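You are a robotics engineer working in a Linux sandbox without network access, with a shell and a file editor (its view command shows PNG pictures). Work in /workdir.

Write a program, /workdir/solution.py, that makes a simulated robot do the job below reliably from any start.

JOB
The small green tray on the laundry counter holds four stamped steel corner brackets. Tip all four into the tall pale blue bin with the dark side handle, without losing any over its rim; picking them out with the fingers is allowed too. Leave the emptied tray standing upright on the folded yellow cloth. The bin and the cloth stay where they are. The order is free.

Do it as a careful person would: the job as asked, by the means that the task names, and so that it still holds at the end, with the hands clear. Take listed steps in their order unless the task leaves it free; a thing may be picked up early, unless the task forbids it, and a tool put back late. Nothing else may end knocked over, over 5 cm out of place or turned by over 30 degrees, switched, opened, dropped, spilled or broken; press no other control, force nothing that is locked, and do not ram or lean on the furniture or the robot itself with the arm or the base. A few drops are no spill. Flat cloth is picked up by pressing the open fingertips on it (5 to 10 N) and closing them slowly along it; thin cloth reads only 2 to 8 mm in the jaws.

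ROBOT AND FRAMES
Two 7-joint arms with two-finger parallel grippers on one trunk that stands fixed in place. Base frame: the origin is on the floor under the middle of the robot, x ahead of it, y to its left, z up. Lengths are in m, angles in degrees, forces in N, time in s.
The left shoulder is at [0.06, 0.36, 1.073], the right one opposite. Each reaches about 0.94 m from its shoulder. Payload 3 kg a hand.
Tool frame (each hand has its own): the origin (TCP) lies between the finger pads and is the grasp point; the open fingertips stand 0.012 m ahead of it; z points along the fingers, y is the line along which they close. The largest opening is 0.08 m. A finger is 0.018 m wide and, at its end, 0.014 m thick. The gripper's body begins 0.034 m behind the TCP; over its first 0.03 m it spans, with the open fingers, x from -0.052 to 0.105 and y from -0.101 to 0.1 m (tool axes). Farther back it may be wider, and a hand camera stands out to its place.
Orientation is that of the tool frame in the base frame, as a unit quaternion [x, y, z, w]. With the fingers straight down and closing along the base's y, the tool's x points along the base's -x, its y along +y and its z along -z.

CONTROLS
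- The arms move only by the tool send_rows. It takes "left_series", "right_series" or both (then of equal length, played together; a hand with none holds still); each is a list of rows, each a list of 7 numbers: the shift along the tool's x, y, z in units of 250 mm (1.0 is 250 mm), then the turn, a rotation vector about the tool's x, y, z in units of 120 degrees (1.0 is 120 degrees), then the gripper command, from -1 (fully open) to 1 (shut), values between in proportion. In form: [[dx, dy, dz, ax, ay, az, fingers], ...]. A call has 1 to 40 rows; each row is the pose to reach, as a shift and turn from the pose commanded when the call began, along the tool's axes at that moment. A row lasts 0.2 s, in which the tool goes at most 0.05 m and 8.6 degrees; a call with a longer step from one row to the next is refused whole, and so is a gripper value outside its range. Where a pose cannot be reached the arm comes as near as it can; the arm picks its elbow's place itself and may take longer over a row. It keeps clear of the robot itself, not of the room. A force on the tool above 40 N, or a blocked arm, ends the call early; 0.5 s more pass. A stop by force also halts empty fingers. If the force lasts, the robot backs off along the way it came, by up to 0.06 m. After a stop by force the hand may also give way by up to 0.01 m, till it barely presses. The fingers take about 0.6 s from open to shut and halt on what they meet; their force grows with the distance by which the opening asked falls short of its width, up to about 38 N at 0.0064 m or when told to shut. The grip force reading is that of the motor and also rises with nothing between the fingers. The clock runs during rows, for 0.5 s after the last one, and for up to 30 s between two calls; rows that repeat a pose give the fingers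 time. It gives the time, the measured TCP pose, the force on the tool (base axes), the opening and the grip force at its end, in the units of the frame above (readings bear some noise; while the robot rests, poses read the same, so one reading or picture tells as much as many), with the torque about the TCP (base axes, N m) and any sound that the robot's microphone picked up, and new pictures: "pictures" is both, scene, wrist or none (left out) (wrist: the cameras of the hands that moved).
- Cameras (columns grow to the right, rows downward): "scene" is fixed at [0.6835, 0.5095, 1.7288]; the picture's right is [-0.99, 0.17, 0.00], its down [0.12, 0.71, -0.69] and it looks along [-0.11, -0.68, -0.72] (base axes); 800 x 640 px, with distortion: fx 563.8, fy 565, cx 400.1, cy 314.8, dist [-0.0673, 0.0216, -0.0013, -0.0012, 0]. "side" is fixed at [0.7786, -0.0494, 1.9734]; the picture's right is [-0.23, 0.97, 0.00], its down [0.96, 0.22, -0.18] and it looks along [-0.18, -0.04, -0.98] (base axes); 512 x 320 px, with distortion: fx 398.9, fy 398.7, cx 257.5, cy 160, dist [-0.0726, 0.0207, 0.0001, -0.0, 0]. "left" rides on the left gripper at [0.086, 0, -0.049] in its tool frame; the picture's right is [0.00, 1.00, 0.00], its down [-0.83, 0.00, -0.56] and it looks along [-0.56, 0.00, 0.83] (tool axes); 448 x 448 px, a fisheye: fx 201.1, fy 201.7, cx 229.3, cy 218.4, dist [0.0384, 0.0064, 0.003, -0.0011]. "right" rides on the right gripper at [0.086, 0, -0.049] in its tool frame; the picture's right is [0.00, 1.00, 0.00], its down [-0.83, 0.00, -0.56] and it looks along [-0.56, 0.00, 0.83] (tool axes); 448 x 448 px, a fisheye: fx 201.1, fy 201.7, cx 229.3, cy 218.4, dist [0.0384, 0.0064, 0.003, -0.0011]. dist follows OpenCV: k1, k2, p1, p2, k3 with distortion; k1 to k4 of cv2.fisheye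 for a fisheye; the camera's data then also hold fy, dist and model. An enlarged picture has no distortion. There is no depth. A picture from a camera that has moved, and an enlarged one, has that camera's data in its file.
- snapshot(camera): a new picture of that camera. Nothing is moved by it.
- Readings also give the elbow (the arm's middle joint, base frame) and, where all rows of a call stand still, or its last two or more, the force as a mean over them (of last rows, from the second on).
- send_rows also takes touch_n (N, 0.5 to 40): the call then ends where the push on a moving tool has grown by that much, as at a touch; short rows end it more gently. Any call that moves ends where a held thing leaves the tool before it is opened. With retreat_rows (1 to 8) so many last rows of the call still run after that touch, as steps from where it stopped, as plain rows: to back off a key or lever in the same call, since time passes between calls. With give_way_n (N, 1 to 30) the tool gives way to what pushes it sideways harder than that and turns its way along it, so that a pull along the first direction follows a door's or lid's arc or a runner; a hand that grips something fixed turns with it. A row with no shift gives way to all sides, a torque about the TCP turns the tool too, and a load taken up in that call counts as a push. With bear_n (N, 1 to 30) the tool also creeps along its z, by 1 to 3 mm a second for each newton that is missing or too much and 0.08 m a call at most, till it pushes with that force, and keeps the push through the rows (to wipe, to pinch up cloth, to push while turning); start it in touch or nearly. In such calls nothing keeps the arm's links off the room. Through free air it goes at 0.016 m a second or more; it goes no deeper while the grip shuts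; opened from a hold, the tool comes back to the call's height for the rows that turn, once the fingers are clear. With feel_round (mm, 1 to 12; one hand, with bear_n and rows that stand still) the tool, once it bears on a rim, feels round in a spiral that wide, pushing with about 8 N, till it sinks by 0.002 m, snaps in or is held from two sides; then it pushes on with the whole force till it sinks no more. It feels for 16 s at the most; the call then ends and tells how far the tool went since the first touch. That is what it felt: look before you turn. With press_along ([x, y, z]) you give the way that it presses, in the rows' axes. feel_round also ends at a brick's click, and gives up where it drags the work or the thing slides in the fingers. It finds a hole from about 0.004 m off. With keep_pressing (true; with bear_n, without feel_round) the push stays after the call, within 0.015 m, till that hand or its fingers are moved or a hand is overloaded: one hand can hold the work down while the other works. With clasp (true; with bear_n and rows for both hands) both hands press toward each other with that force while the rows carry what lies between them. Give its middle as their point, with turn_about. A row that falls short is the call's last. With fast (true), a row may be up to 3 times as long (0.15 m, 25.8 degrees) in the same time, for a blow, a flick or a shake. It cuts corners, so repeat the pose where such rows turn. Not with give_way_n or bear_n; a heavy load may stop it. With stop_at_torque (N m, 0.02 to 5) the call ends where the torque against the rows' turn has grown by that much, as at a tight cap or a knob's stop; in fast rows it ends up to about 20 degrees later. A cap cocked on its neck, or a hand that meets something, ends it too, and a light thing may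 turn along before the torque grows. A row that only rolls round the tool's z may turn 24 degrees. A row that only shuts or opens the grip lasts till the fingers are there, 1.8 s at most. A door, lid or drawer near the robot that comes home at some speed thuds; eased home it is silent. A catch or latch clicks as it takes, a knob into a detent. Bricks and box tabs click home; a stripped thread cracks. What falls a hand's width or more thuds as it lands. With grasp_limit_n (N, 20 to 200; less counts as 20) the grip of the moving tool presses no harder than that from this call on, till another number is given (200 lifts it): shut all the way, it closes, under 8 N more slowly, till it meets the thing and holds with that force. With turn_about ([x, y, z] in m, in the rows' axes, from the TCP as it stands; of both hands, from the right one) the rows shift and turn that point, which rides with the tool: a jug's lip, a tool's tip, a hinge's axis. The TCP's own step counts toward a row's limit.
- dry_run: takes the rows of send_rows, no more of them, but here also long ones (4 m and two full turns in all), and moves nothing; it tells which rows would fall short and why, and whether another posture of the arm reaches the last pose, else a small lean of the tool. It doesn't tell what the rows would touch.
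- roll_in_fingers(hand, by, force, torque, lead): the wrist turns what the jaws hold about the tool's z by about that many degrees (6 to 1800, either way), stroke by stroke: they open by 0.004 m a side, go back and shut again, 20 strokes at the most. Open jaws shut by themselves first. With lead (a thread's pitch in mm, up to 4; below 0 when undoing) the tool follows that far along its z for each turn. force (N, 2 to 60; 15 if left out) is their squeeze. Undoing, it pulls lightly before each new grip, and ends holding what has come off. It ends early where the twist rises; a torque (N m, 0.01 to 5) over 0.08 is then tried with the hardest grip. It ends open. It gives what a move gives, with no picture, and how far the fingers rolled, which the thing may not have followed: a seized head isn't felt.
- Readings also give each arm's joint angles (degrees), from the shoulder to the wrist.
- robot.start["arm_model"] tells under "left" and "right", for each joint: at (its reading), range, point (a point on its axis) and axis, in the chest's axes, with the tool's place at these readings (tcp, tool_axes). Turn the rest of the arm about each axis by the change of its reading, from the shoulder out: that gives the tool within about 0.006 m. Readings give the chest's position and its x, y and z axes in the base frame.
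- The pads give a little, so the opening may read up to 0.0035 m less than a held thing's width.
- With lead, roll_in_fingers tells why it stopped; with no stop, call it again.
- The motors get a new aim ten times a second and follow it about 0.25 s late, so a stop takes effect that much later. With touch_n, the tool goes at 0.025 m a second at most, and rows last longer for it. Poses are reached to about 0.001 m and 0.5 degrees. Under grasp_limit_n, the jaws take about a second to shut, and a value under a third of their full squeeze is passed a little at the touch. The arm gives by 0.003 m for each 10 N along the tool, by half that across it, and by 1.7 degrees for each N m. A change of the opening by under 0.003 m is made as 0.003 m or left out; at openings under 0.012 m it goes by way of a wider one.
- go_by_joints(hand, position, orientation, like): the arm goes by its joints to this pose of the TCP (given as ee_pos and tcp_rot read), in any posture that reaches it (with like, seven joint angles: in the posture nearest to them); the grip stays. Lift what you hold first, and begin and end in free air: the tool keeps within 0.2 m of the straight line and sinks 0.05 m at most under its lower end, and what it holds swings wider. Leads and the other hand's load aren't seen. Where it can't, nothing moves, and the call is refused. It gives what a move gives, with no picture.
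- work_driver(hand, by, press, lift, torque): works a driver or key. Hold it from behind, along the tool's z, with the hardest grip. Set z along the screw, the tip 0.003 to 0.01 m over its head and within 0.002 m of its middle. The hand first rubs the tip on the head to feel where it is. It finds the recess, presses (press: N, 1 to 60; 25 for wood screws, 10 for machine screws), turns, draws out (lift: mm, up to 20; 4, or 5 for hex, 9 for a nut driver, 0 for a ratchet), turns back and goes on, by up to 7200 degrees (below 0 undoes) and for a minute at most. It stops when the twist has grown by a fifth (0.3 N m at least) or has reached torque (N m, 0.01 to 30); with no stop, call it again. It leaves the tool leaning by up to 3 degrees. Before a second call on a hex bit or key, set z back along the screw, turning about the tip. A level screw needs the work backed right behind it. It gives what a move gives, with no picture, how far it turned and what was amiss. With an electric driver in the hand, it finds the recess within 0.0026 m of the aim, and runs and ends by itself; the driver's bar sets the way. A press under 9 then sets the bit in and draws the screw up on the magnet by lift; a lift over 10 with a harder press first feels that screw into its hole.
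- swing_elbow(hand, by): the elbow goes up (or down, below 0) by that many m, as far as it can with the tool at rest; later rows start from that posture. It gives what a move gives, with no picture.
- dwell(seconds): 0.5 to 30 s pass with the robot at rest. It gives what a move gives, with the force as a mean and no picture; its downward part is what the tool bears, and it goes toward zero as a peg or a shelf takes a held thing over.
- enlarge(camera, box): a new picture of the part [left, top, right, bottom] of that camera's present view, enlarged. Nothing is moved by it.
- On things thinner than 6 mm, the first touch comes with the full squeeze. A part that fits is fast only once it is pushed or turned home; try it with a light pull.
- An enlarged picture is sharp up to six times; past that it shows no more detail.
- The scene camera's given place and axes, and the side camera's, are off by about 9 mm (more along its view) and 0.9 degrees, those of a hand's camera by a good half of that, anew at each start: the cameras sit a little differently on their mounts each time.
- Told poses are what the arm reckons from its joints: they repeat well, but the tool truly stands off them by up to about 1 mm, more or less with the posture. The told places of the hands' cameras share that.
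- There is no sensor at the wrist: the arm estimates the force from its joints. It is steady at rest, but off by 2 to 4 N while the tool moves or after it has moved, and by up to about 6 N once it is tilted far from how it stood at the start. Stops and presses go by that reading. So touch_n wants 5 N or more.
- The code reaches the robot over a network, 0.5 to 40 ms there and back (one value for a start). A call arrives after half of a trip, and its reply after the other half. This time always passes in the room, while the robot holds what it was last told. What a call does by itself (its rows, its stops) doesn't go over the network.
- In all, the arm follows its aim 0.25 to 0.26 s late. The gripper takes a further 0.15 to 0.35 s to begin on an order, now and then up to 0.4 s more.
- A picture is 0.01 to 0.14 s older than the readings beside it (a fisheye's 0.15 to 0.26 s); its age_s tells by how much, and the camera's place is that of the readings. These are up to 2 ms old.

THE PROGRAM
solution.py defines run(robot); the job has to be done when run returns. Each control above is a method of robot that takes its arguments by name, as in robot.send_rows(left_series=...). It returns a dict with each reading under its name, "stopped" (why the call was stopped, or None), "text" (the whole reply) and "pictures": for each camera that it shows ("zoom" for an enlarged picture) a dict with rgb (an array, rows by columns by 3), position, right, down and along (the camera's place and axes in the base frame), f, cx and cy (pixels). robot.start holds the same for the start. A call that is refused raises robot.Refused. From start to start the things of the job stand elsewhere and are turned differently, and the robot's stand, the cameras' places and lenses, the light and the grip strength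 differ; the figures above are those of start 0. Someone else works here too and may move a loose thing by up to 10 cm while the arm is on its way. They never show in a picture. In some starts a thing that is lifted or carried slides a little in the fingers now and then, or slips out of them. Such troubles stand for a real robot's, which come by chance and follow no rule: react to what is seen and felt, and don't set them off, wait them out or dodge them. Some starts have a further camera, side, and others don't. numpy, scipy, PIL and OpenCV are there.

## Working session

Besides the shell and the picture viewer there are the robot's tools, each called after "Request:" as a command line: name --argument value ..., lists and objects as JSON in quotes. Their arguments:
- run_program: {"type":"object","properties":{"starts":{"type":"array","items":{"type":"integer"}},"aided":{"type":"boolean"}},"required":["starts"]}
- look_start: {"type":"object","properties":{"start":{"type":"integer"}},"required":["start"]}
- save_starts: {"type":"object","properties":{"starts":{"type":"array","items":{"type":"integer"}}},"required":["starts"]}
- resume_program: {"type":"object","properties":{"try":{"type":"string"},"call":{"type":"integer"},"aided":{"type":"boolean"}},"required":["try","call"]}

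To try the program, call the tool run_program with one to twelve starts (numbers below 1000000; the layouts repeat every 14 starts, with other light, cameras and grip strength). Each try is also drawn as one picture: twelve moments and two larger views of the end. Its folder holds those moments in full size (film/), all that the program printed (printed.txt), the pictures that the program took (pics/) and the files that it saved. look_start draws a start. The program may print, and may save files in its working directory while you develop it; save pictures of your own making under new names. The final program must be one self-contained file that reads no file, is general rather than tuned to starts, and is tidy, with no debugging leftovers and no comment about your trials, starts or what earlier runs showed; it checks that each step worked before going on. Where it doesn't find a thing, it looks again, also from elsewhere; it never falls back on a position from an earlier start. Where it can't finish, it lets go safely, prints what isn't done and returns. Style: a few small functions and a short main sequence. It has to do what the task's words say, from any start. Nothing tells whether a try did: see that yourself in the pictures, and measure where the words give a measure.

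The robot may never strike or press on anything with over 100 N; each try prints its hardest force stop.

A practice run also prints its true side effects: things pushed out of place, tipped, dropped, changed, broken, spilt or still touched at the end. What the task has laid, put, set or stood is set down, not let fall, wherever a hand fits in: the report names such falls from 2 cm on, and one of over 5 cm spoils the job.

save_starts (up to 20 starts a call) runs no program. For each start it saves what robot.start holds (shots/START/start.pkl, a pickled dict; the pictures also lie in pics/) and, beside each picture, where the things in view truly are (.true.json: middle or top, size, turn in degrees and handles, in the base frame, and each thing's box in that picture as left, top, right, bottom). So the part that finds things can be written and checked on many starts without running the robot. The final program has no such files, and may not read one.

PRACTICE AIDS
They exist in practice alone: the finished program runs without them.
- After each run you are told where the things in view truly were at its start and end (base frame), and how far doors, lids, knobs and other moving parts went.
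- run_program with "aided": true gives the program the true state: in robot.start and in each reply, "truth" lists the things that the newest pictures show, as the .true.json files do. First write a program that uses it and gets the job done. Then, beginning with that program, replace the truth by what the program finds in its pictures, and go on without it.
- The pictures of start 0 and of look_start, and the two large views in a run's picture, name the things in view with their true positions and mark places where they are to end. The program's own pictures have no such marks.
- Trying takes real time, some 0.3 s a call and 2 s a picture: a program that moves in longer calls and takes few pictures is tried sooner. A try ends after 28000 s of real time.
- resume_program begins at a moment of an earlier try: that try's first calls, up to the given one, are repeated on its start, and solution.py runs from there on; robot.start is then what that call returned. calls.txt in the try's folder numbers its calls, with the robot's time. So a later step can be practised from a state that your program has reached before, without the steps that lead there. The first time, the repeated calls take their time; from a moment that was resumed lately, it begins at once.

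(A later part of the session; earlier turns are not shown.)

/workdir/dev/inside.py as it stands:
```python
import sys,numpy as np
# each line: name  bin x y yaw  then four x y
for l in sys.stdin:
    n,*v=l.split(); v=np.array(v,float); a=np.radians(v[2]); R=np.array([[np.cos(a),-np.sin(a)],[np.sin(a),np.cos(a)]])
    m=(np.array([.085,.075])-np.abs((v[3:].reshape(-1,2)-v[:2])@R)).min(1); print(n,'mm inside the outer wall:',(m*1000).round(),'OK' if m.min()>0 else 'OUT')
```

Request:
run_program --starts '[59,60,61,62,63,64,65,66,67,68,69,70]'

```text
start 59: the program ran to its end; ended at 280 s after 182 calls; force stops 0; side effects: none; picture: runs/015_start59/film.png
truly, at the start (base frame, m): corner bracket middle [0.583, -0.046, 0.944], turned 91.0 degrees; dehumidifier tank top [0.811, -0.243, 0.924], turned 118.0 degrees; corner bracket middle [0.533, -0.046, 0.944], turned 91.0 degrees; corner bracket middle [0.583, -0.096, 0.944], turned 91.0 degrees; corner bracket middle [0.533, -0.096, 0.944], turned 91.0 degrees; ready tray middle [0.558, -0.071, 0.932], turned -179.0 degrees; microfibre cloth middle [0.692, 0.212, 0.931], its own corners [[0.776, 0.321, 0.923], [0.766, 0.325, 0.928], [0.764, 0.324, 0.934], [0.778, 0.302, 0.941]], 28% lying open; first element switch middle [0.818, -0.425, 1.34], turned to 50.0 degrees (shut 0.0, open 50.0)
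truly, at the end (base frame, m): corner bracket middle [0.843, -0.224, 0.932], turned 95.0 degrees; dehumidifier tank top [0.811, -0.243, 0.924], turned 118.0 degrees; corner bracket middle [0.839, -0.231, 0.932], turned 94.0 degrees; corner bracket middle [0.749, -0.215, 0.932], turned -26.0 degrees; corner bracket middle [0.745, -0.23, 0.932], turned -136.0 degrees; ready tray middle [0.698, 0.207, 0.954], turned -179.0 degrees; microfibre cloth middle [0.692, 0.212, 0.931], its own corners [[0.776, 0.321, 0.923], [0.766, 0.325, 0.928], [0.764, 0.324, 0.934], [0.778, 0.302, 0.94]], 28% lying open; first element switch middle [0.818, -0.425, 1.34], turned to 50.0 degrees (shut 0.0, open 50.0); second element switch middle [0.818, -0.495, 1.34], turned to 50.0 degrees (shut 0.0, open 50.0); boiler temperature dial middle [0.815, -0.47, 1.455], turned to 90.0 degrees (shut 0.0, open 180.0); pump speed dial middle [0.807, -0.623, 1.3], turned to 60.0 degrees (shut 0.0, open 120.0)
truly, parts that move: first element switch turns from 0 (shut) to 50 (open) degrees: 50 at the start, 50 to 50 on the way, 50 at the end; second element switch turns from 0 (shut) to 50 (open) degrees: 50 at the start, 50 to 50 on the way, 50 at the end; boiler temperature dial turns from 0 (shut) to 180 (open) degrees: 90 at the start, 90 to 90 on the way, 90 at the end; pump speed dial turns from 0 (shut) to 120 (open) degrees: 60 at the start, 60 to 60 on the way, 60 at the end

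start 60: the program ran to its end; ended at 232 s after 146 calls; force stops 0; side effects: none; picture: runs/015_start60/film.png
truly, at the start (base frame, m): corner bracket middle [0.593, -0.066, 0.944], turned -133.0 degrees; dehumidifier tank top [0.616, -0.322, 0.924], turned 81.0 degrees; corner bracket middle [0.629, -0.1, 0.944], turned -133.0 degrees; corner bracket middle [0.627, -0.03, 0.944], turned -133.0 degrees; corner bracket middle [0.663, -0.064, 0.944], turned -133.0 degrees; ready tray middle [0.628, -0.065, 0.932], turned -43.0 degrees; microfibre cloth middle [0.692, 0.162, 0.931], its own corners [[0.776, 0.271, 0.923], [0.766, 0.275, 0.928], [0.764, 0.274, 0.934], [0.778, 0.252, 0.941]], 28% lying open; first element switch middle [0.818, -0.475, 1.34], turned to 50.0 degrees (shut 0.0, open 50.0); boiler temperature dial middle [0.815, -0.52, 1.455], turned to 90.0 degrees (shut 0.0, open 180.0); dehumidifier tank middle [0.64, -0.326, 0.995], turned 81.0 degrees; second element switch middle [0.818, -0.545, 1.34], turned to 50.0 degrees (shut 0.0, open 50.0)
truly, at the end (base frame, m): corner bracket middle [0.598, -0.323, 0.944], turned 176.0 degrees; dehumidifier tank top [0.616, -0.322, 0.924], turned 81.0 degrees; corner bracket middle [0.583, -0.327, 0.932], turned -99.0 degrees; corner bracket middle [0.584, -0.341, 0.945], turned -102.0 degrees; corner bracket middle [0.595, -0.309, 0.934], turned 167.0 degrees; ready tray middle [0.689, 0.158, 0.954], turned -43.0 degrees; microfibre cloth middle [0.692, 0.162, 0.931], its own corners [[0.776, 0.271, 0.923], [0.766, 0.275, 0.928], [0.764, 0.274, 0.934], [0.778, 0.252, 0.941]], 28% lying open; dehumidifier tank middle [0.64, -0.326, 0.995], turned 81.0 degrees; first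 element switch middle [0.818, -0.475, 1.34], turned to 50.0 degrees (shut 0.0, open 50.0); second element switch middle [0.818, -0.545, 1.34], turned to 50.0 degrees (shut 0.0, open 50.0); boiler temperature dial middle [0.815, -0.52, 1.455], turned to 90.0 degrees (shut 0.0, open 180.0)
truly, parts that move: first element switch turns from 0 (shut) to 50 (open) degrees: 50 at the start, 50 to 50 on the way, 50 at the end; boiler temperature dial turns from 0 (shut) to 180 (open) degrees: 90 at the start, 90 to 90 on the way, 90 at the end; second element switch turns from 0 (shut) to 50 (open) degrees: 50 at the start, 50 to 50 on the way, 50 at the end; pump speed dial turns from 0 (shut) to 120 (open) degrees: 60 at the start, 60 to 60 on the way, 60 at the end

start 61: the program ran to its end; ended at 257 s after 165 calls; force stops 0; side effects: none; picture: runs/015_start61/film.png
truly, at the start (base frame, m): corner bracket middle [0.82, -0.063, 0.944], turned 81.0 degrees; dehumidifier tank top [0.627, -0.269, 0.924], turned 77.0 degrees; corner bracket middle [0.77, -0.055, 0.944], turned 81.0 degrees; corner bracket middle [0.812, -0.112, 0.944], turned 81.0 degrees; corner bracket middle [0.762, -0.104, 0.944], turned 81.0 degrees; ready tray middle [0.791, -0.083, 0.932], turned 171.0 degrees; microfibre cloth middle [0.692, 0.212, 0.931], its own corners [[0.776, 0.321, 0.923], [0.766, 0.325, 0.928], [0.764, 0.324, 0.934], [0.778, 0.302, 0.941]], 28% lying open; first element switch middle [0.818, -0.425, 1.34], turned to 50.0 degrees (shut 0.0, open 50.0); boiler temperature dial middle [0.815, -0.47, 1.455], turned to 90.0 degrees (shut 0.0, open 180.0); second element switch middle [0.818, -0.495, 1.34], turned to 50.0 degrees (shut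 0.0, open 50.0); dehumidifier tank middle [0.651, -0.275, 0.995], turned 77.0 degrees
truly, at the end (base frame, m): corner bracket middle [0.663, -0.219, 0.944], turned -22.0 degrees; dehumidifier tank top [0.627, -0.269, 0.924], turned 77.0 degrees; corner bracket middle [0.648, -0.271, 0.944], turned 0.0 degrees; corner bracket middle [0.656, -0.253, 0.944], turned -122.0 degrees; corner bracket middle [0.659, -0.314, 0.944], turned -22.0 degrees; ready tray middle [0.686, 0.204, 0.954], turned 170.0 degrees; microfibre cloth middle [0.692, 0.212, 0.931], its own corners [[0.776, 0.321, 0.923], [0.766, 0.325, 0.928], [0.764, 0.324, 0.934], [0.778, 0.302, 0.941]], 28% lying open; dehumidifier tank middle [0.651, -0.275, 0.995], turned 77.0 degrees; first element switch middle [0.818, -0.425, 1.34], turned to 50.0 degrees (shut 0.0, open 50.0); second element switch middle [0.818, -0.495, 1.34], turned to 50.0 degrees (shut 0.0, open 50.0); drying rack breaker middle [0.361, -0.814, 1.434], turned to 50.0 degrees (shut 0.0, open 50.0); loop shut-off valve middle [0.698, -0.662, 1.494], turned to 90.0 degrees (shut 0.0, open 90.0); boiler temperature dial middle [0.815, -0.47, 1.455], turned to 90.0 degrees (shut 0.0, open 180.0); pump speed dial middle [0.807, -0.623, 1.3], turned to 60.0 degrees (shut 0.0, open 120.0); sewing table breaker middle [0.361, -0.814, 1.487], turned to 50.0 degrees (shut 0.0, open 50.0)
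truly, parts that move: first element switch turns from 0 (shut) to 50 (open) degrees: 50 at the start, 50 to 50 on the way, 50 at the end; boiler temperature dial turns from 0 (shut) to 180 (open) degrees: 90 at the start, 90 to 90 on the way, 90 at the end; second element switch turns from 0 (shut) to 50 (open) degrees: 50 at the start, 50 to 50 on the way, 50 at the end; pump speed dial turns from 0 (shut) to 120 (open) degrees: 60 at the start, 60 to 60 on the way, 60 at the end; loop shut-off valve turns from 0 (shut) to 90 (open) degrees: 90 at the start, 90 to 90 on the way, 90 at the end; drying rack breaker turns from 0 (shut) to 50 (open) degrees: 50 at the start, 50 to 50 on the way, 50 at the end; sewing table breaker turns from 0 (shut) to 50 (open) degrees: 50 at the start, 50 to 50 on the way, 50 at the end

start 62: the program ran to its end; ended at 261 s after 167 calls; force stops 0; side effects: none; picture: runs/015_start62/film.png
truly, at the start (base frame, m): corner bracket middle [0.821, 0.002, 0.944], turned 12.0 degrees; dehumidifier tank top [0.667, -0.254, 0.924], turned 141.0 degrees; corner bracket middle [0.81, 0.051, 0.944], turned 12.0 degrees; corner bracket middle [0.772, -0.009, 0.944], turned 12.0 degrees; corner bracket middle [0.761, 0.04, 0.944], turned 12.0 degrees; ready tray middle [0.791, 0.021, 0.932], turned 102.0 degrees; microfibre cloth middle [0.692, 0.212, 0.931], its own corners [[0.776, 0.321, 0.923], [0.766, 0.325, 0.928], [0.764, 0.324, 0.934], [0.778, 0.302, 0.941]], 28% lying open; first element switch middle [0.818, -0.425, 1.34], turned to 50.0 degrees (shut 0.0, open 50.0)
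truly, at the end (base frame, m): corner bracket middle [0.694, -0.268, 0.944], turned -60.0 degrees; dehumidifier tank top [0.668, -0.254, 0.924], turned 141.0 degrees; corner bracket middle [0.656, -0.24, 0.944], turned 69.0 degrees; corner bracket middle [0.676, -0.29, 0.936], turned -128.0 degrees; corner bracket middle [0.729, -0.24, 0.944], turned 4.0 degrees; ready tray middle [0.689, 0.207, 0.954], turned 101.0 degrees; microfibre cloth middle [0.692, 0.212, 0.931], its own corners [[0.776, 0.321, 0.923], [0.766, 0.325, 0.928], [0.764, 0.324, 0.934], [0.778, 0.302, 0.941]], 28% lying open; first element switch middle [0.818, -0.425, 1.34], turned to 50.0 degrees (shut 0.0, open 50.0); second element switch middle [0.818, -0.495, 1.34], turned to 50.0 degrees (shut 0.0, open 50.0); dehumidifier tank middle [0.683, -0.235, 0.995], turned 141.0 degrees; boiler temperature dial middle [0.815, -0.47, 1.455], turned to 90.0 degrees (shut 0.0, open 180.0); pump speed dial middle [0.807, -0.623, 1.3], turned to 60.0 degrees (shut 0.0, open 120.0)
truly, parts that move: first element switch turns from 0 (shut) to 50 (open) degrees: 50 at the start, 50 to 50 on the way, 50 at the end; second element switch turns from 0 (shut) to 50 (open) degrees: 50 at the start, 50 to 50 on the way, 50 at the end; boiler temperature dial turns from 0 (shut) to 180 (open) degrees: 90 at the start, 90 to 90 on the way, 90 at the end; pump speed dial turns from 0 (shut) to 120 (open) degrees: 60 at the start, 60 to 60 on the way, 60 at the end

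start 63: the program ran to its end; ended at 336 s after 222 calls; force stops 0; side effects: none; picture: runs/015_start63/film.png
truly, at the start (base frame, m): corner bracket middle [0.58, -0.198, 0.944], turned 162.0 degrees; dehumidifier tank top [0.79, -0.268, 0.924], turned -172.0 degrees; corner bracket middle [0.565, -0.246, 0.944], turned 162.0 degrees; corner bracket middle [0.628, -0.214, 0.944], turned 162.0 degrees; corner bracket middle [0.612, -0.262, 0.944], turned 162.0 degrees; ready tray middle [0.596, -0.23, 0.932], turned -108.0 degrees; microfibre cloth middle [0.692, 0.162, 0.931], its own corners [[0.776, 0.271, 0.923], [0.766, 0.275, 0.928], [0.764, 0.274, 0.934], [0.778, 0.252, 0.941]], 28% lying open; first element switch middle [0.818, -0.475, 1.34], turned to 50.0 degrees (shut 0.0, open 50.0); second element switch middle [0.818, -0.545, 1.34], turned to 50.0 degrees (shut 0.0, open 50.0); boiler temperature dial middle [0.815, -0.52, 1.455], turned to 90.0 degrees (shut 0.0, open 180.0); pump speed dial middle [0.807, -0.673, 1.3], turned to 60.0 degrees (shut 0.0, open 120.0); loop shut-off valve middle [0.698, -0.712, 1.494], turned to 90.0 degrees (shut 0.0, open 90.0); dehumidifier tank middle [0.787, -0.243, 0.995], turned -172.0 degrees
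truly, at the end (base frame, m): corner bracket middle [0.849, -0.27, 0.932], turned 101.0 degrees; dehumidifier tank top [0.79, -0.268, 0.924], turned -172.0 degrees; corner bracket middle [0.825, -0.241, 0.926], turned 150.0 degrees; corner bracket middle [0.721, -0.232, 0.932], turned 124.0 degrees; corner bracket middle [0.73, -0.29, 0.932], turned -174.0 degrees; ready tray middle [0.688, 0.153, 0.954], turned -106.0 degrees; microfibre cloth middle [0.692, 0.162, 0.931], its own corners [[0.776, 0.271, 0.923], [0.766, 0.275, 0.928], [0.764, 0.274, 0.934], [0.778, 0.252, 0.941]], 28% lying open; first element switch middle [0.818, -0.475, 1.34], turned to 50.0 degrees (shut 0.0, open 50.0); second element switch middle [0.818, -0.545, 1.34], turned to 50.0 degrees (shut 0.0, open 50.0); boiler temperature dial middle [0.815, -0.52, 1.455], turned to 90.0 degrees (shut 0.0, open 180.0)
truly, parts that move: first element switch turns from 0 (shut) to 50 (open) degrees: 50 at the start, 50 to 50 on the way, 50 at the end; second element switch turns from 0 (shut) to 50 (open) degrees: 50 at the start, 50 to 50 on the way, 50 at the end; boiler temperature dial turns from 0 (shut) to 180 (open) degrees: 90 at the start, 90 to 90 on the way, 90 at the end; pump speed dial turns from 0 (shut) to 120 (open) degrees: 60 at the start, 60 to 60 on the way, 60 at the end; loop shut-off valve turns from 0 (shut) to 90 (open) degrees: 90 at the start, 90 to 90 on the way, 90 at the end

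start 64: the program ran to its end; ended at 252 s after 165 calls; force stops 0; side effects: none; picture: runs/015_start64/film.png
truly, at the start (base frame, m): corner bracket middle [0.576, 0.0, 0.944], turned -121.0 degrees; dehumidifier tank top [0.689, -0.218, 0.924], turned 0.0 degrees; corner bracket middle [0.619, -0.025, 0.944], turned -121.0 degrees; corner bracket middle [0.601, 0.043, 0.944], turned -121.0 degrees; corner bracket middle [0.644, 0.018, 0.944], turned -121.0 degrees; ready tray middle [0.61, 0.009, 0.932], turned -31.0 degrees; microfibre cloth middle [0.692, 0.212, 0.931], its own corners [[0.776, 0.321, 0.923], [0.766, 0.325, 0.928], [0.764, 0.324, 0.934], [0.778, 0.302, 0.941]], 28% lying open
truly, at the end (base frame, m): corner bracket middle [0.665, -0.218, 0.944], turned -177.0 degrees; dehumidifier tank top [0.689, -0.218, 0.924], turned 0.0 degrees; corner bracket middle [0.679, -0.232, 0.935], turned 63.0 degrees; corner bracket middle [0.632, -0.221, 0.946], turned 168.0 degrees; corner bracket middle [0.745, -0.217, 0.944], turned 3.0 degrees; ready tray middle [0.688, 0.206, 0.954], turned -31.0 degrees; microfibre cloth middle [0.692, 0.212, 0.931], its own corners [[0.776, 0.321, 0.923], [0.766, 0.325, 0.928], [0.764, 0.324, 0.934], [0.778, 0.302, 0.941]], 28% lying open; dehumidifier tank middle [0.689, -0.243, 0.995], turned 0.0 degrees
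truly, parts that move: first element switch turns from 0 (shut) to 50 (open) degrees: 50 at the start, 50 to 50 on the way, 50 at the end; pump speed dial turns from 0 (shut) to 120 (open) degrees: 60 at the start, 60 to 60 on the way, 60 at the end

start 65: the program ran to its end; ended at 260 s after 167 calls; force stops 0; side effects: none; picture: runs/015_start65/film.png
truly, at the start (base frame, m): corner bracket middle [0.795, -0.071, 0.944], turned 81.0 degrees; dehumidifier tank top [0.582, -0.278, 0.924], turned -175.0 degrees; corner bracket middle [0.745, -0.063, 0.944], turned 81.0 degrees; corner bracket middle [0.787, -0.12, 0.944], turned 81.0 degrees; corner bracket middle [0.737, -0.112, 0.944], turned 81.0 degrees; ready tray middle [0.766, -0.091, 0.932], turned 171.0 degrees; microfibre cloth middle [0.692, 0.162, 0.931], its own corners [[0.776, 0.271, 0.923], [0.766, 0.275, 0.928], [0.764, 0.274, 0.934], [0.778, 0.252, 0.941]], 28% lying open; first element switch middle [0.818, -0.475, 1.34], turned to 50.0 degrees (shut 0.0, open 50.0); boiler temperature dial middle [0.815, -0.52, 1.455], turned to 90.0 degrees (shut 0.0, open 180.0); second element switch middle [0.818, -0.545, 1.34], turned to 50.0 degrees (shut 0.0, open 50.0); dehumidifier tank middle [0.58, -0.254, 0.995], turned -175.0 degrees; loop shut-off valve middle [0.698, -0.712, 1.494], turned to 90.0 degrees (shut 0.0, open 90.0)
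truly, at the end (base frame, m): corner bracket middle [0.631, -0.237, 0.932], turned 56.0 degrees; dehumidifier tank top [0.582, -0.278, 0.924], turned -175.0 degrees; corner bracket middle [0.536, -0.279, 0.944], turned 7.0 degrees; corner bracket middle [0.542, -0.332, 0.926], turned -178.0 degrees; corner bracket middle [0.608, -0.278, 0.944], turned -1.0 degrees; ready tray middle [0.688, 0.154, 0.954], turned 170.0 degrees; microfibre cloth middle [0.692, 0.162, 0.931], its own corners [[0.776, 0.271, 0.923], [0.766, 0.275, 0.928], [0.764, 0.274, 0.934], [0.778, 0.252, 0.941]], 28% lying open; dehumidifier tank middle [0.58, -0.253, 0.995], turned -175.0 degrees; first element switch middle [0.818, -0.475, 1.34], turned to 50.0 degrees (shut 0.0, open 50.0); second element switch middle [0.818, -0.545, 1.34], turned to 50.0 degrees (shut 0.0, open 50.0); boiler temperature dial middle [0.815, -0.52, 1.455], turned to 90.0 degrees (shut 0.0, open 180.0)
truly, parts that move: first element switch turns from 0 (shut) to 50 (open) degrees: 50 at the start, 50 to 50 on the way, 50 at the end; boiler temperature dial turns from 0 (shut) to 180 (open) degrees: 90 at the start, 90 to 90 on the way, 90 at the end; second element switch turns from 0 (shut) to 50 (open) degrees: 50 at the start, 50 to 50 on the way, 50 at the end; loop shut-off valve turns from 0 (shut) to 90 (open) degrees: 90 at the start, 90 to 90 on the way, 90 at the end

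start 66: the program ran to its end; ended at 261 s after 167 calls; force stops 0; side effects: none; picture: runs/015_start66/film.png
truly, at the start (base frame, m): corner bracket middle [0.72, -0.046, 0.944], turned 78.0 degrees; dehumidifier tank top [0.587, -0.304, 0.924], turned -159.0 degrees; corner bracket middle [0.671, -0.036, 0.944], turned 78.0 degrees; corner bracket middle [0.709, -0.095, 0.944], turned 78.0 degrees; corner bracket middle [0.66, -0.085, 0.944], turned 78.0 degrees; ready tray middle [0.69, -0.065, 0.932], turned 168.0 degrees; microfibre cloth middle [0.692, 0.162, 0.931], its own corners [[0.776, 0.271, 0.923], [0.766, 0.275, 0.928], [0.764, 0.274, 0.934], [0.778, 0.252, 0.941]], 28% lying open; first element switch middle [0.818, -0.475, 1.34], turned to 50.0 degrees (shut 0.0, open 50.0); dehumidifier tank middle [0.578, -0.281, 0.995], turned -159.0 degrees; second element switch middle [0.818, -0.545, 1.34], turned to 50.0 degrees (shut 0.0, open 50.0); boiler temperature dial middle [0.815, -0.52, 1.455], turned to 90.0 degrees (shut 0.0, open 180.0); pump speed dial middle [0.807, -0.673, 1.3], turned to 60.0 degrees (shut 0.0, open 120.0); loop shut-off valve middle [0.698, -0.712, 1.494], turned to 90.0 degrees (shut 0.0, open 90.0)
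truly, at the end (base frame, m): corner bracket middle [0.609, -0.304, 0.944], turned -6.0 degrees; dehumidifier tank top [0.587, -0.304, 0.924], turned -159.0 degrees; corner bracket middle [0.633, -0.254, 0.944], turned -85.0 degrees; corner bracket middle [0.547, -0.278, 0.944], turned 8.0 degrees; corner bracket middle [0.649, -0.27, 0.934], turned -36.0 degrees; ready tray middle [0.688, 0.155, 0.954], turned 168.0 degrees; microfibre cloth middle [0.692, 0.162, 0.931], its own corners [[0.776, 0.271, 0.923], [0.766, 0.275, 0.928], [0.764, 0.274, 0.934], [0.778, 0.252, 0.941]], 28% lying open; dehumidifier tank middle [0.578, -0.281, 0.995], turned -159.0 degrees; first element switch middle [0.818, -0.475, 1.34], turned to 50.0 degrees (shut 0.0, open 50.0); second element switch middle [0.818, -0.545, 1.34], turned to 50.0 degrees (shut 0.0, open 50.0); boiler temperature dial middle [0.815, -0.52, 1.455], turned to 90.0 degrees (shut 0.0, open 180.0)
truly, parts that move: first element switch turns from 0 (shut) to 50 (open) degrees: 50 at the start, 50 to 50 on the way, 50 at the end; second element switch turns from 0 (shut) to 50 (open) degrees: 50 at the start, 50 to 50 on the way, 50 at the end; boiler temperature dial turns from 0 (shut) to 180 (open) degrees: 90 at the start, 90 to 90 on the way, 90 at the end; pump speed dial turns from 0 (shut) to 120 (open) degrees: 60 at the start, 60 to 60 on the way, 60 at the end; loop shut-off valve turns from 0 (shut) to 90 (open) degrees: 90 at the start, 90 to 90 on the way, 90 at the end

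start 67: the program ran to its end; ended at 270 s after 174 calls; force stops 0; side effects: none; picture: runs/015_start67/film.png
truly, at the start (base frame, m): corner bracket middle [0.628, -0.037, 0.944], turned 22.0 degrees; dehumidifier tank top [0.797, -0.217, 0.924], turned -176.0 degrees; corner bracket middle [0.609, 0.01, 0.944], turned 22.0 degrees; corner bracket middle [0.581, -0.056, 0.944], turned 22.0 degrees; corner bracket middle [0.562, -0.009, 0.944], turned 22.0 degrees; ready tray middle [0.595, -0.023, 0.932], turned 112.0 degrees; microfibre cloth middle [0.692, 0.212, 0.931], its own corners [[0.776, 0.321, 0.923], [0.766, 0.325, 0.928], [0.764, 0.324, 0.934], [0.778, 0.302, 0.941]], 28% lying open; first element switch middle [0.818, -0.425, 1.34], turned to 50.0 degrees (shut 0.0, open 50.0)
truly, at the end (base frame, m): corner bracket middle [0.78, -0.196, 0.932], turned -104.0 degrees; dehumidifier tank top [0.797, -0.217, 0.924], turned -177.0 degrees; corner bracket middle [0.842, -0.222, 0.944], turned -1.0 degrees; corner bracket middle [0.828, -0.189, 0.932], turned -2.0 degrees; corner bracket middle [0.75, -0.211, 0.926], turned 174.0 degrees; ready tray middle [0.689, 0.208, 0.954], turned 113.0 degrees; microfibre cloth middle [0.692, 0.212, 0.931], its own corners [[0.776, 0.321, 0.923], [0.766, 0.325, 0.928], [0.764, 0.324, 0.934], [0.778, 0.302, 0.941]], 28% lying open; first element switch middle [0.818, -0.425, 1.34], turned to 50.0 degrees (shut 0.0, open 50.0)
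truly, parts that move: first element switch turns from 0 (shut) to 50 (open) degrees: 50 at the start, 50 to 50 on the way, 50 at the end; pump speed dial turns from 0 (shut) to 120 (open) degrees: 60 at the start, 60 to 60 on the way, 60 at the end

start 68: the program ran to its end; ended at 322 s after 217 calls; force stops 0; side effects: none; picture: runs/015_start68/film.png
truly, at the start (base frame, m): corner bracket middle [0.565, 0.021, 0.944], turned -146.0 degrees; dehumidifier tank top [0.688, -0.284, 0.924], turned -89.0 degrees; corner bracket middle [0.593, -0.021, 0.944], turned -146.0 degrees; corner bracket middle [0.607, 0.049, 0.944], turned -146.0 degrees; corner bracket middle [0.635, 0.007, 0.944], turned -146.0 degrees; ready tray middle [0.6, 0.014, 0.932], turned -56.0 degrees; microfibre cloth middle [0.692, 0.212, 0.931], its own corners [[0.776, 0.321, 0.923], [0.766, 0.325, 0.928], [0.764, 0.324, 0.934], [0.778, 0.302, 0.941]], 28% lying open; first element switch middle [0.818, -0.425, 1.34], turned to 50.0 degrees (shut 0.0, open 50.0); boiler temperature dial middle [0.815, -0.47, 1.455], turned to 90.0 degrees (shut 0.0, open 180.0); second element switch middle [0.818, -0.495, 1.34], turned to 50.0 degrees (shut 0.0, open 50.0); dehumidifier tank middle [0.663, -0.284, 0.995], turned -89.0 degrees
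truly, at the end (base frame, m): corner bracket middle [0.735, -0.311, 0.932], turned -82.0 degrees; dehumidifier tank top [0.688, -0.284, 0.924], turned -89.0 degrees; corner bracket middle [0.662, -0.287, 0.944], turned -180.0 degrees; corner bracket middle [0.64, -0.283, 0.947], turned 170.0 degrees; corner bracket middle [0.645, -0.275, 0.947], turned 180.0 degrees; ready tray middle [0.69, 0.2, 0.954], turned -60.0 degrees; microfibre cloth middle [0.692, 0.212, 0.931], its own corners [[0.776, 0.321, 0.923], [0.766, 0.325, 0.928], [0.764, 0.324, 0.934], [0.778, 0.302, 0.941]], 28% lying open; first element switch middle [0.818, -0.425, 1.34], turned to 50.0 degrees (shut 0.0, open 50.0); second element switch middle [0.818, -0.495, 1.34], turned to 50.0 degrees (shut 0.0, open 50.0); dehumidifier tank middle [0.663, -0.284, 0.995], turned -89.0 degrees; boiler temperature dial middle [0.815, -0.47, 1.455], turned to 90.0 degrees (shut 0.0, open 180.0); pump speed dial middle [0.807, -0.623, 1.3], turned to 60.0 degrees (shut 0.0, open 120.0)
truly, parts that move: first element switch turns from 0 (shut) to 50 (open) degrees: 50 at the start, 50 to 50 on the way, 50 at the end; boiler temperature dial turns from 0 (shut) to 180 (open) degrees: 90 at the start, 90 to 90 on the way, 90 at the end; second element switch turns from 0 (shut) to 50 (open) degrees: 50 at the start, 50 to 50 on the way, 50 at the end; pump speed dial turns from 0 (shut) to 120 (open) degrees: 60 at the start, 60 to 60 on the way, 60 at the end

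start 69: the program ran to its end; ended at 276 s after 176 calls; force stops 0; side effects: none; picture: runs/015_start69/film.png
truly, at the start (base frame, m): corner bracket middle [0.625, -0.036, 0.944], turned 12.0 degrees; dehumidifier tank top [0.804, -0.217, 0.924], turned -50.0 degrees; corner bracket middle [0.616, 0.013, 0.944], turned 12.0 degrees; corner bracket middle [0.576, -0.045, 0.944], turned 12.0 degrees; corner bracket middle [0.567, 0.004, 0.944], turned 12.0 degrees; ready tray middle [0.596, -0.016, 0.932], turned 102.0 degrees; microfibre cloth middle [0.692, 0.212, 0.931], its own corners [[0.776, 0.321, 0.923], [0.766, 0.325, 0.928], [0.764, 0.324, 0.934], [0.778, 0.302, 0.941]], 28% lying open; first element switch middle [0.818, -0.425, 1.34], turned to 50.0 degrees (shut 0.0, open 50.0); second element switch middle [0.818, -0.495, 1.34], turned to 50.0 degrees (shut 0.0, open 50.0); boiler temperature dial middle [0.815, -0.47, 1.455], turned to 90.0 degrees (shut 0.0, open 180.0); dehumidifier tank middle [0.785, -0.233, 0.995], turned -50.0 degrees
truly, at the end (base frame, m): corner bracket middle [0.833, -0.185, 0.932], turned -1.0 degrees; dehumidifier tank top [0.804, -0.217, 0.924], turned -50.0 degrees; corner bracket middle [0.789, -0.182, 0.932], turned -73.0 degrees; corner bracket middle [0.837, -0.24, 0.932], turned -109.0 degrees; corner bracket middle [0.837, -0.254, 0.932], turned -14.0 degrees; ready tray middle [0.689, 0.207, 0.953], turned 101.0 degrees; microfibre cloth middle [0.692, 0.212, 0.931], its own corners [[0.776, 0.321, 0.923], [0.766, 0.325, 0.928], [0.764, 0.324, 0.934], [0.778, 0.302, 0.941]], 28% lying open; first element switch middle [0.818, -0.425, 1.34], turned to 50.0 degrees (shut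 0.0, open 50.0); second element switch middle [0.818, -0.495, 1.34], turned to 50.0 degrees (shut 0.0, open 50.0); boiler temperature dial middle [0.815, -0.47, 1.455], turned to 90.0 degrees (shut 0.0, open 180.0); pump speed dial middle [0.807, -0.623, 1.3], turned to 60.0 degrees (shut 0.0, open 120.0)
truly, parts that move: first element switch turns from 0 (shut) to 50 (open) degrees: 50 at the start, 50 to 50 on the way, 50 at the end; second element switch turns from 0 (shut) to 50 (open) degrees: 50 at the start, 50 to 50 on the way, 50 at the end; boiler temperature dial turns from 0 (shut) to 180 (open) degrees: 90 at the start, 90 to 90 on the way, 90 at the end; pump speed dial turns from 0 (shut) to 120 (open) degrees: 60 at the start, 60 to 60 on the way, 60 at the end

start 70: the program ran to its end; ended at 291 s after 186 calls; force stops 0; side effects: none; picture: runs/015_start70/film.png
truly, at the start (base frame, m): corner bracket middle [0.698, -0.005, 0.944], turned -145.0 degrees; dehumidifier tank top [0.79, -0.289, 0.924], turned 165.0 degrees; corner bracket middle [0.727, -0.046, 0.944], turned -145.0 degrees; corner bracket middle [0.739, 0.024, 0.944], turned -145.0 degrees; corner bracket middle [0.768, -0.017, 0.944], turned -145.0 degrees; ready tray middle [0.733, -0.011, 0.932], turned -55.0 degrees; microfibre cloth middle [0.692, 0.212, 0.931], its own corners [[0.776, 0.321, 0.923], [0.766, 0.325, 0.928], [0.764, 0.324, 0.934], [0.778, 0.302, 0.941]], 28% lying open; first element switch middle [0.818, -0.425, 1.34], turned to 50.0 degrees (shut 0.0, open 50.0)
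truly, at the end (base frame, m): corner bracket middle [0.851, -0.291, 0.944], turned -71.0 degrees; dehumidifier tank top [0.79, -0.289, 0.924], turned 165.0 degrees; corner bracket middle [0.75, -0.321, 0.932], turned -180.0 degrees; corner bracket middle [0.805, -0.323, 0.944], turned -70.0 degrees; corner bracket middle [0.836, -0.289, 0.932], turned -67.0 degrees; ready tray middle [0.691, 0.208, 0.954], turned -56.0 degrees; microfibre cloth middle [0.692, 0.212, 0.931], its own corners [[0.776, 0.321, 0.923], [0.766, 0.325, 0.928], [0.764, 0.324, 0.934], [0.778, 0.302, 0.941]], 28% lying open; first element switch middle [0.818, -0.425, 1.34], turned to 50.0 degrees (shut 0.0, open 50.0); second element switch middle [0.818, -0.495, 1.34], turned to 50.0 degrees (shut 0.0, open 50.0); boiler temperature dial middle [0.815, -0.47, 1.455], turned to 90.0 degrees (shut 0.0, open 180.0); pump speed dial middle [0.807, -0.623, 1.3], turned to 60.0 degrees (shut 0.0, open 120.0)
truly, parts that move: first element switch turns from 0 (shut) to 50 (open) degrees: 50 at the start, 50 to 50 on the way, 50 at the end; second element switch turns from 0 (shut) to 50 (open) degrees: 50 at the start, 50 to 50 on the way, 50 at the end; boiler temperature dial turns from 0 (shut) to 180 (open) degrees: 90 at the start, 90 to 90 on the way, 90 at the end; pump speed dial turns from 0 (shut) to 120 (open) degrees: 60 at the start, 60 to 60 on the way, 60 at the end
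```

```bash
cd /workdir; python dev/inside.py <<'E'
59 0.811 -0.243 118 0.843 -0.224 0.839 -0.231 0.749 -0.215 0.745 -0.23
60 0.616 -0.322 81 0.598 -0.323 0.583 -0.327 0.584 -0.341 0.595 -0.309
61 0.627 -0.269 77 0.663 -0.219 0.648 -0.271 0.656 -0.253 0.659 -0.314
62 0.668 -0.254 141 0.694 -0.268 0.656 -0.24 0.676 -0.29 0.729 -0.24
63 0.79 -0.268 -172 0.849 -0.27 0.825 -0.241 0.721 -0.232 0.73 -0.29
64 0.689 -0.218 0 0.665 -0.218 0.679 -0.232 0.632 -0.221 0.745 -0.217
65 0.582 -0.278 -175 0.631 -0.237 0.536 -0.279 0.542 -0.332 0.608 -0.278
66 0.587 -0.304 -159 0.609 -0.304 0.633 -0.254 0.547 -0.278 0.649 -0.27
67 0.797 -0.217 -177 0.78 -0.196 0.842 -0.222 0.828 -0.189 0.75 -0.211
68 0.688 -0.284 -89 0.735 -0.311 0.662 -0.287 0.64 -0.283 0.645 -0.275
69 0.804 -0.217 -50 0.833 -0.185 0.789 -0.182 0.837 -0.24 0.837 -0.254
70 0.79 -0.289 165 0.851 -0.291 0.75 -0.321 0.805 -0.323 0.836 -0.289
E
for d in runs/015_*; do echo "== $d: $(cat $d/printed.txt | head -5)"; done; ls runs/015_start63; head -c 1500 runs/015_start63/calls.txt
```

```text
59 mm inside the outer wall: [38. 45. 31. 23.] OK
60 mm inside the outer wall: [57. 43. 46. 52.] OK
61 mm inside the outer wall: [28. 54. 50. 34.] OK
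62 mm inside the outer wall: [56. 67. 52. 26.] OK
63 mm inside the outer wall: [27. 47. 22. 23.] OK
64 mm inside the outer wall: [61. 61. 28. 29.] OK
65 mm inside the outer wall: [33. 39. 25. 59.] OK
66 mm inside the outer wall: [64. 24. 36. 15.] OK
67 mm inside the outer wall: [53. 40. 49. 38.] OK
68 mm inside the outer wall: [28. 49. 27. 32.] OK
69 mm inside the outer wall: [32. 49. 46. 35.] OK
70 mm inside the outer wall: [26. 34. 46. 41.] OK
== runs/015_start59: 
== runs/015_start60: 
== runs/015_start61: 
== runs/015_start62: 
== runs/015_start63: 
== runs/015_start64: 
== runs/015_start65: 
== runs/015_start66: 
== runs/015_start67: 
== runs/015_start68: 
== runs/015_start69: 
== runs/015_start70: 
calls.txt
film
film.png
pics
printed.txt
solution.py
1 3.8 s send_rows
2 5.3 s send_rows
3 6.3 s dwell
4 6.3 s snapshot
5 8.7 s send_rows
6 9.7 s dwell
7 9.7 s snapshot
8 13.0 s send_rows
9 14.0 s dwell
10 14.1 s snapshot
11 16.4 s send_rows
12 17.4 s dwell
13 17.4 s snapshot
14 21.6 s dwell
15 21.7 s snapshot
16 24.2 s send_rows
17 25.2 s dwell
18 25.2 s enlarge
19 27.4 s send_rows
20 28.4 s dwell
21 28.4 s enlarge
22 30.6 s send_rows
23 31.6 s dwell
24 31.6 s enlarge
25 44.5 s send_rows
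26 45.5 s dwell
27 45.5 s snapshot
28 48.6 s send_rows
29 50.3 s send_rows
30 52.9 s send_rows
31 54.4 s send_rows
32 55.7 s send_rows
33 56.7 s dwell
34 56.7 s snapshot
35 60.5 s send_rows
36 61.5 s dwell
37 61.5 s enlarge
38 63.7 s send_rows
39 64.7 s dwell
40 64.7 s enlarge
41 66.8 s send_rows
42 67.8 s dwell
43 67.9 s enlarge
44 75.5 s send_rows
45 76.5 s dwell
46 76.5 s snapshot
47 79.7 s send_rows
48 81.4 s send_rows
49 82.5 s send_rows
50 83.5 s dwell
51 83.5 s snapshot
52 85.7 s send_rows
53 86.9 s send_rows
54 87.9 s dwell
55 87.9 s snapshot
56 91.6 s send_rows
57 92.7 s dwell
58 92.7 s enlarge
59 94.8 s send_rows
60 95.8 s dwell
61 95.8 s enlarge
62 98.0 s send_rows
63 99.0 s dwell
64 99.0 s enlarge
65 107.5 s send_rows
66 108.5 s dwell
67 108.5 s snapshot
68 111.6 s send_rows
69 113.3 s send_rows
70 114.5 s send_rows
71 115.5 s dwell
72 115.5 s snapshot
73 117.7 s send_rows
74 121.0 s send_rows
75 122.0 s dwell
76 122.1 s snapshot
77 124.7 s send_rows
78 126.4 s send_rows
79 127.5 s send_rows
80 128.5 s dwell
81 128.5 s snapshot
82 
```

View /workdir/runs/015_start63/film.png

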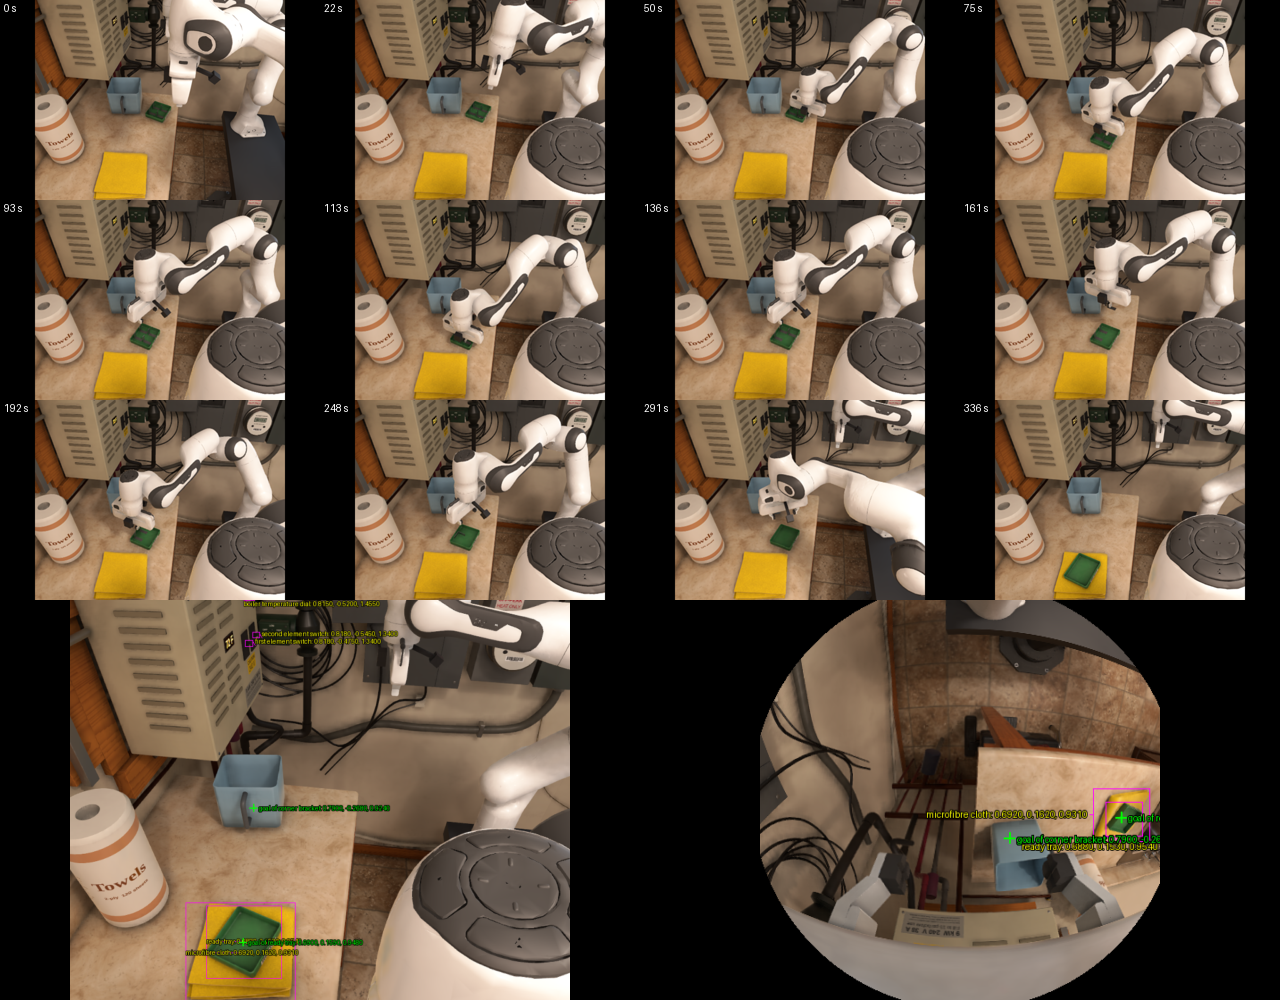

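View /workdir/runs/015_start68/film.png

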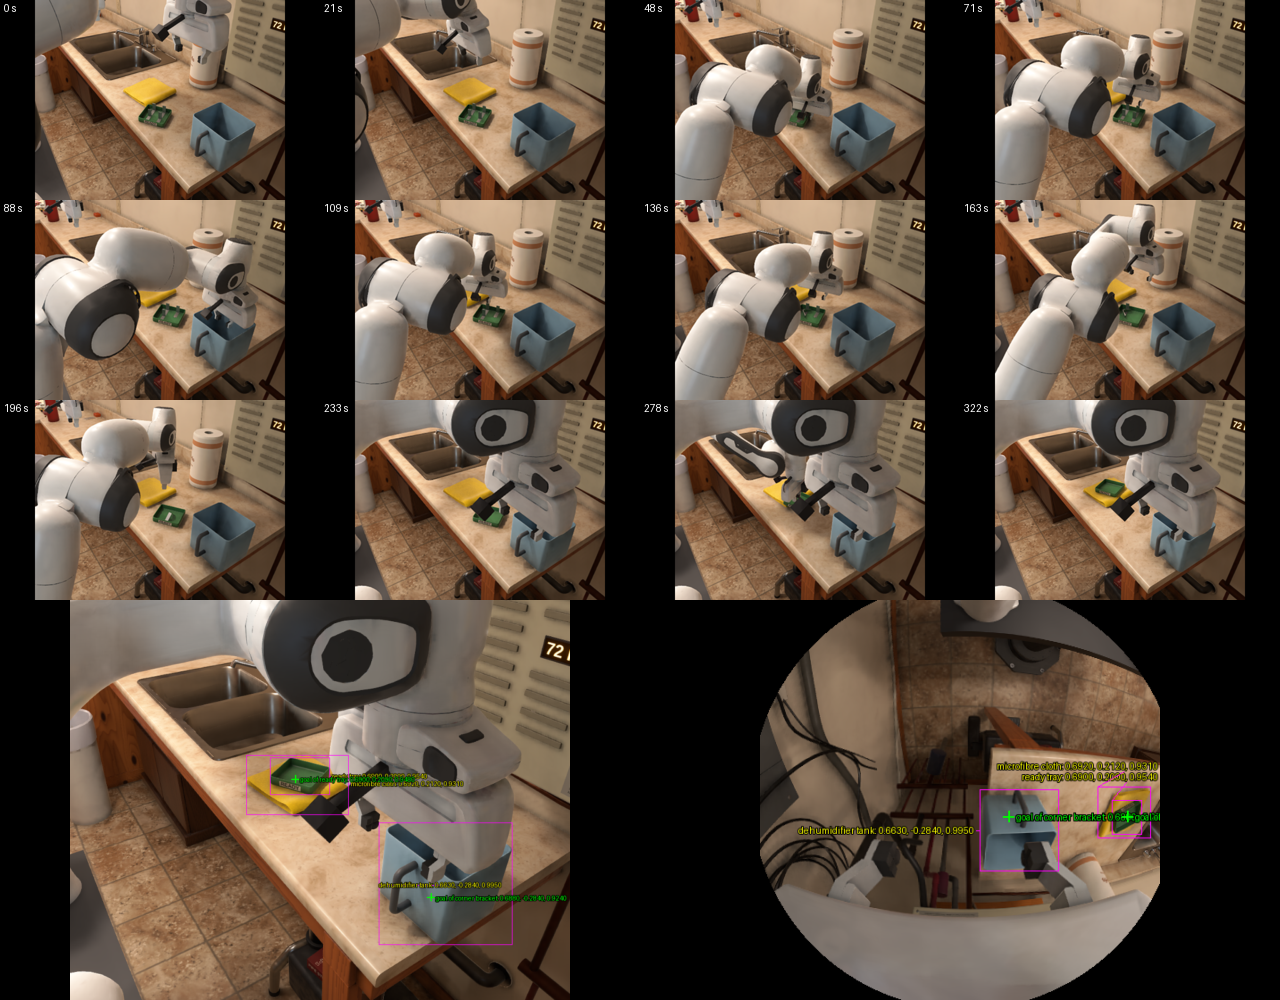

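```bash
cd /workdir; for d in runs/015_*; do python - $d <<'E'
import sys,re
L=[l.split() for l in open(sys.argv[1]+'/calls.txt')]
s=''.join({'send_rows':'m','dwell':'','snapshot':'W','enlarge':'C'}.get(l[3],'?') for l in L)
s=s.replace('WmCmCmC',' [look] ')
print(sys.argv[1][-2:],s)
E
done; ls runs/015_start63/pics | tr '\n' ' '; echo; ls runs/015_start63/film | tr '\n' ' '; grep -v "s send_rows$\|s dwell$\|s snapshot$\|s enlarge$" runs/015_*/calls.txt | head
```

```text
59 mmWmWmWmW [look] mWmmmmm [look] mWmmmWmmWmmmWm [look] mWmmmWmmWmmmWm [look] mWmmmWmmWmmmWm [look] mWmmmWmmWmmmm [look] WmWmmmmmm [look] Wm
60 mmWmWmWmW [look] mWmmmmmWmmm [look] mWmmmmmWmmm [look] mWmmmmmWmmm [look] mWmmmmmWmmmm [look] WmWmmmmmm [look] Wm
61 mmWmWmWmW [look] mWmmmmm [look] mWmmmmmWmmm [look] mWmmmmmWmmm [look] mWmmmmmWmmm [look] mWmmmmmWmmmm [look] WmWmmmmmm [look] Wm
62 mmWmWmWmW [look] mWmmmmm [look] mWmmmmmWmmm [look] mWmmmmmWmmm [look] mWmmmmmWmmm [look] mWmmmWmmWmmmm [look] WmWmmmmmm [look] Wm
63 mmWmWmWmW [look] mWmmmmm [look] mWmmmWmm [look] mWmmmWmmWmmmWm [look] mWmmmWmmWmmmWm [look] mWmmmWmmWmmmWm [look] mWmmmmm [look] mWmmmWmmWmmmm [look] WmWmmmmmm [look] Wm
64 mmWmWmWmW [look] mWmmmmmWmmm [look] mWmmmmmWmmm [look] mWmmmmmWmmm [look] mWmmmmm [look] mWmmmmmWmmmm [look] WmWmmmmmm [look] Wm
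65 mmWmWmWmW [look] mWmmmmm [look] mWmmmmmWmmm [look] mWmmmWmmWmmm [look] mWmmmmmWmmm [look] mWmmmmmWmmmm [look] WmWmmmmmm [look] Wm
66 mmWmWmWmW [look] mWmmmmmWmmm [look] mWmmmmmWmmm [look] mWmmmmmWmmm [look] mWmmmmm [look] mWmmmWmmWmmmm [look] WmWmmmmmm [look] Wm
67 mmWmWmWmW [look] mWmmmmm [look] mWmmmmmWmmmWm [look] mWmmmmmWmmmWm [look] mWmmmmmWmmmWm [look] mWmmmmmWmmmm [look] WmWmmmmmm [look] Wm
68 mmWmWmWmW [look] mWmmmmm [look] mWmmmmmWmmm [look] mWmmmmm [look] mWmmmmmWmmm [look] mWmmmmmWmmm [look] mWmmmmmWmmmm [look] WmWmmmmm [look] WmWmmmmmm [look] m [look] Wm
69 mmWmWmWmW [look] mWmmmmm [look] mWmmmmmWmmmWm [look] mWmmmmmWmmmWm [look] mWmmmmmWmmmWm [look] mWmmmWmmWmmmm [look] WmWmmmmmm [look] Wm
70 mmWmWmWmW [look] mWmmmmm [look] mWmmmmmWmmm [look] mWmmmmmWmmm [look] mWmmmmmWmmm [look] mWmmmmmWmmmm [look] WmWmmmmm [look] WmWmmmmmm [look] Wm
000_left.json 000_left.png 000_right.json 000_right.png 000_scene.json 000_scene.png 000_side.json 000_side.png 005_right.json 005_right.png 008_right.json 008_right.png 012_right.json 012_right.png 015_right.json 015_right.png 018_right.json 018_right.png 021_zoom.json 021_zoom.png 025_zoom.json 025_zoom.png 028_zoom.json 028_zoom.png 032_right.json 032_right.png 041_right.json 041_right.png 045_zoom.json 045_zoom.png 048_zoom.json 048_zoom.png 052_zoom.json 052_zoom.png 056_right.json 056_right.png 062_right.json 062_right.png 067_right.json 067_right.png 071_zoom.json 071_zoom.png 074_zoom.json 074_zoom.png 078_zoom.json 078_zoom.png 082_right.json 082_right.png 088_right.json 088_right.png 093_right.json 093_right.png 099_right.json 099_right.png 102_right.json 102_right.png 106_zoom.json 106_zoom.png 109_zoom.json 109_zoom.png 113_zoom.json 113_zoom.png 117_right.json 117_right.png 122_right.json 122_right.png 127_right.json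 127_right.png 133_right.json 133_right.png 136_right.json 136_right.png 140_zoom.json 140_zoom.png 143_zoom.json 143_zoom.png 146_zoom.json 146_zoom.png 150_right.json 150_right.png 155_right.json 155_right.png 160_right.json 160_right.png 165_right.json 165_right.png 169_right.json 169_right.png 172_zoom.json 172_zoom.png 175_zoom.json 175_zoom.png 178_zoom.json 178_zoom.png 182_right.json 182_right.png 189_right.json 189_right.png 193_zoom.json 193_zoom.png 196_zoom.json 196_zoom.png 199_zoom.json 199_zoom.png 203_right.json 203_right.png 208_right.json 208_right.png 213_right.json 213_right.png 219_left.json 219_left.png 223_zoom.json 223_zoom.png 226_zoom.json 226_zoom.png 229_zoom.json 229_zoom.png 231_left.json 231_left.png 234_left.json 234_left.png 243_left.json 243_left.png 246_zoom.json 246_zoom.png 250_zoom.json 250_zoom.png 253_zoom.json 253_zoom.png 255_left.json 255_left.png 
00_0s.png 01_22s.png 02_50s.png 03_75s.png 04_93s.png 05_113s.png 06_136s.png 07_161s.png 08_192s.png 09_248s.png 10_291s.png 11_336s.png 
```

```bash
cd /workdir; python - <<'E'
import glob,cv2,numpy as np
rows=[]
for s in (63,68,70,64,66):
    Z=sorted(glob.glob(f'runs/015_start{s}/pics/*_zoom.png'))[1::3]
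    ims=[cv2.putText(cv2.resize(cv2.imread(z),(190,190),interpolation=cv2.INTER_AREA),f'{s}/{z.split("/")[-1][:3]}',(3,14),0,.5,(255,255,255),2) for z in Z]
    ims+=[ims[0]*0]*(11-len(ims)); rows.append(np.hstack(ims))
cv2.imwrite('dev/looks015.png',np.vstack(rows))
E
```

```text
(no output)
```

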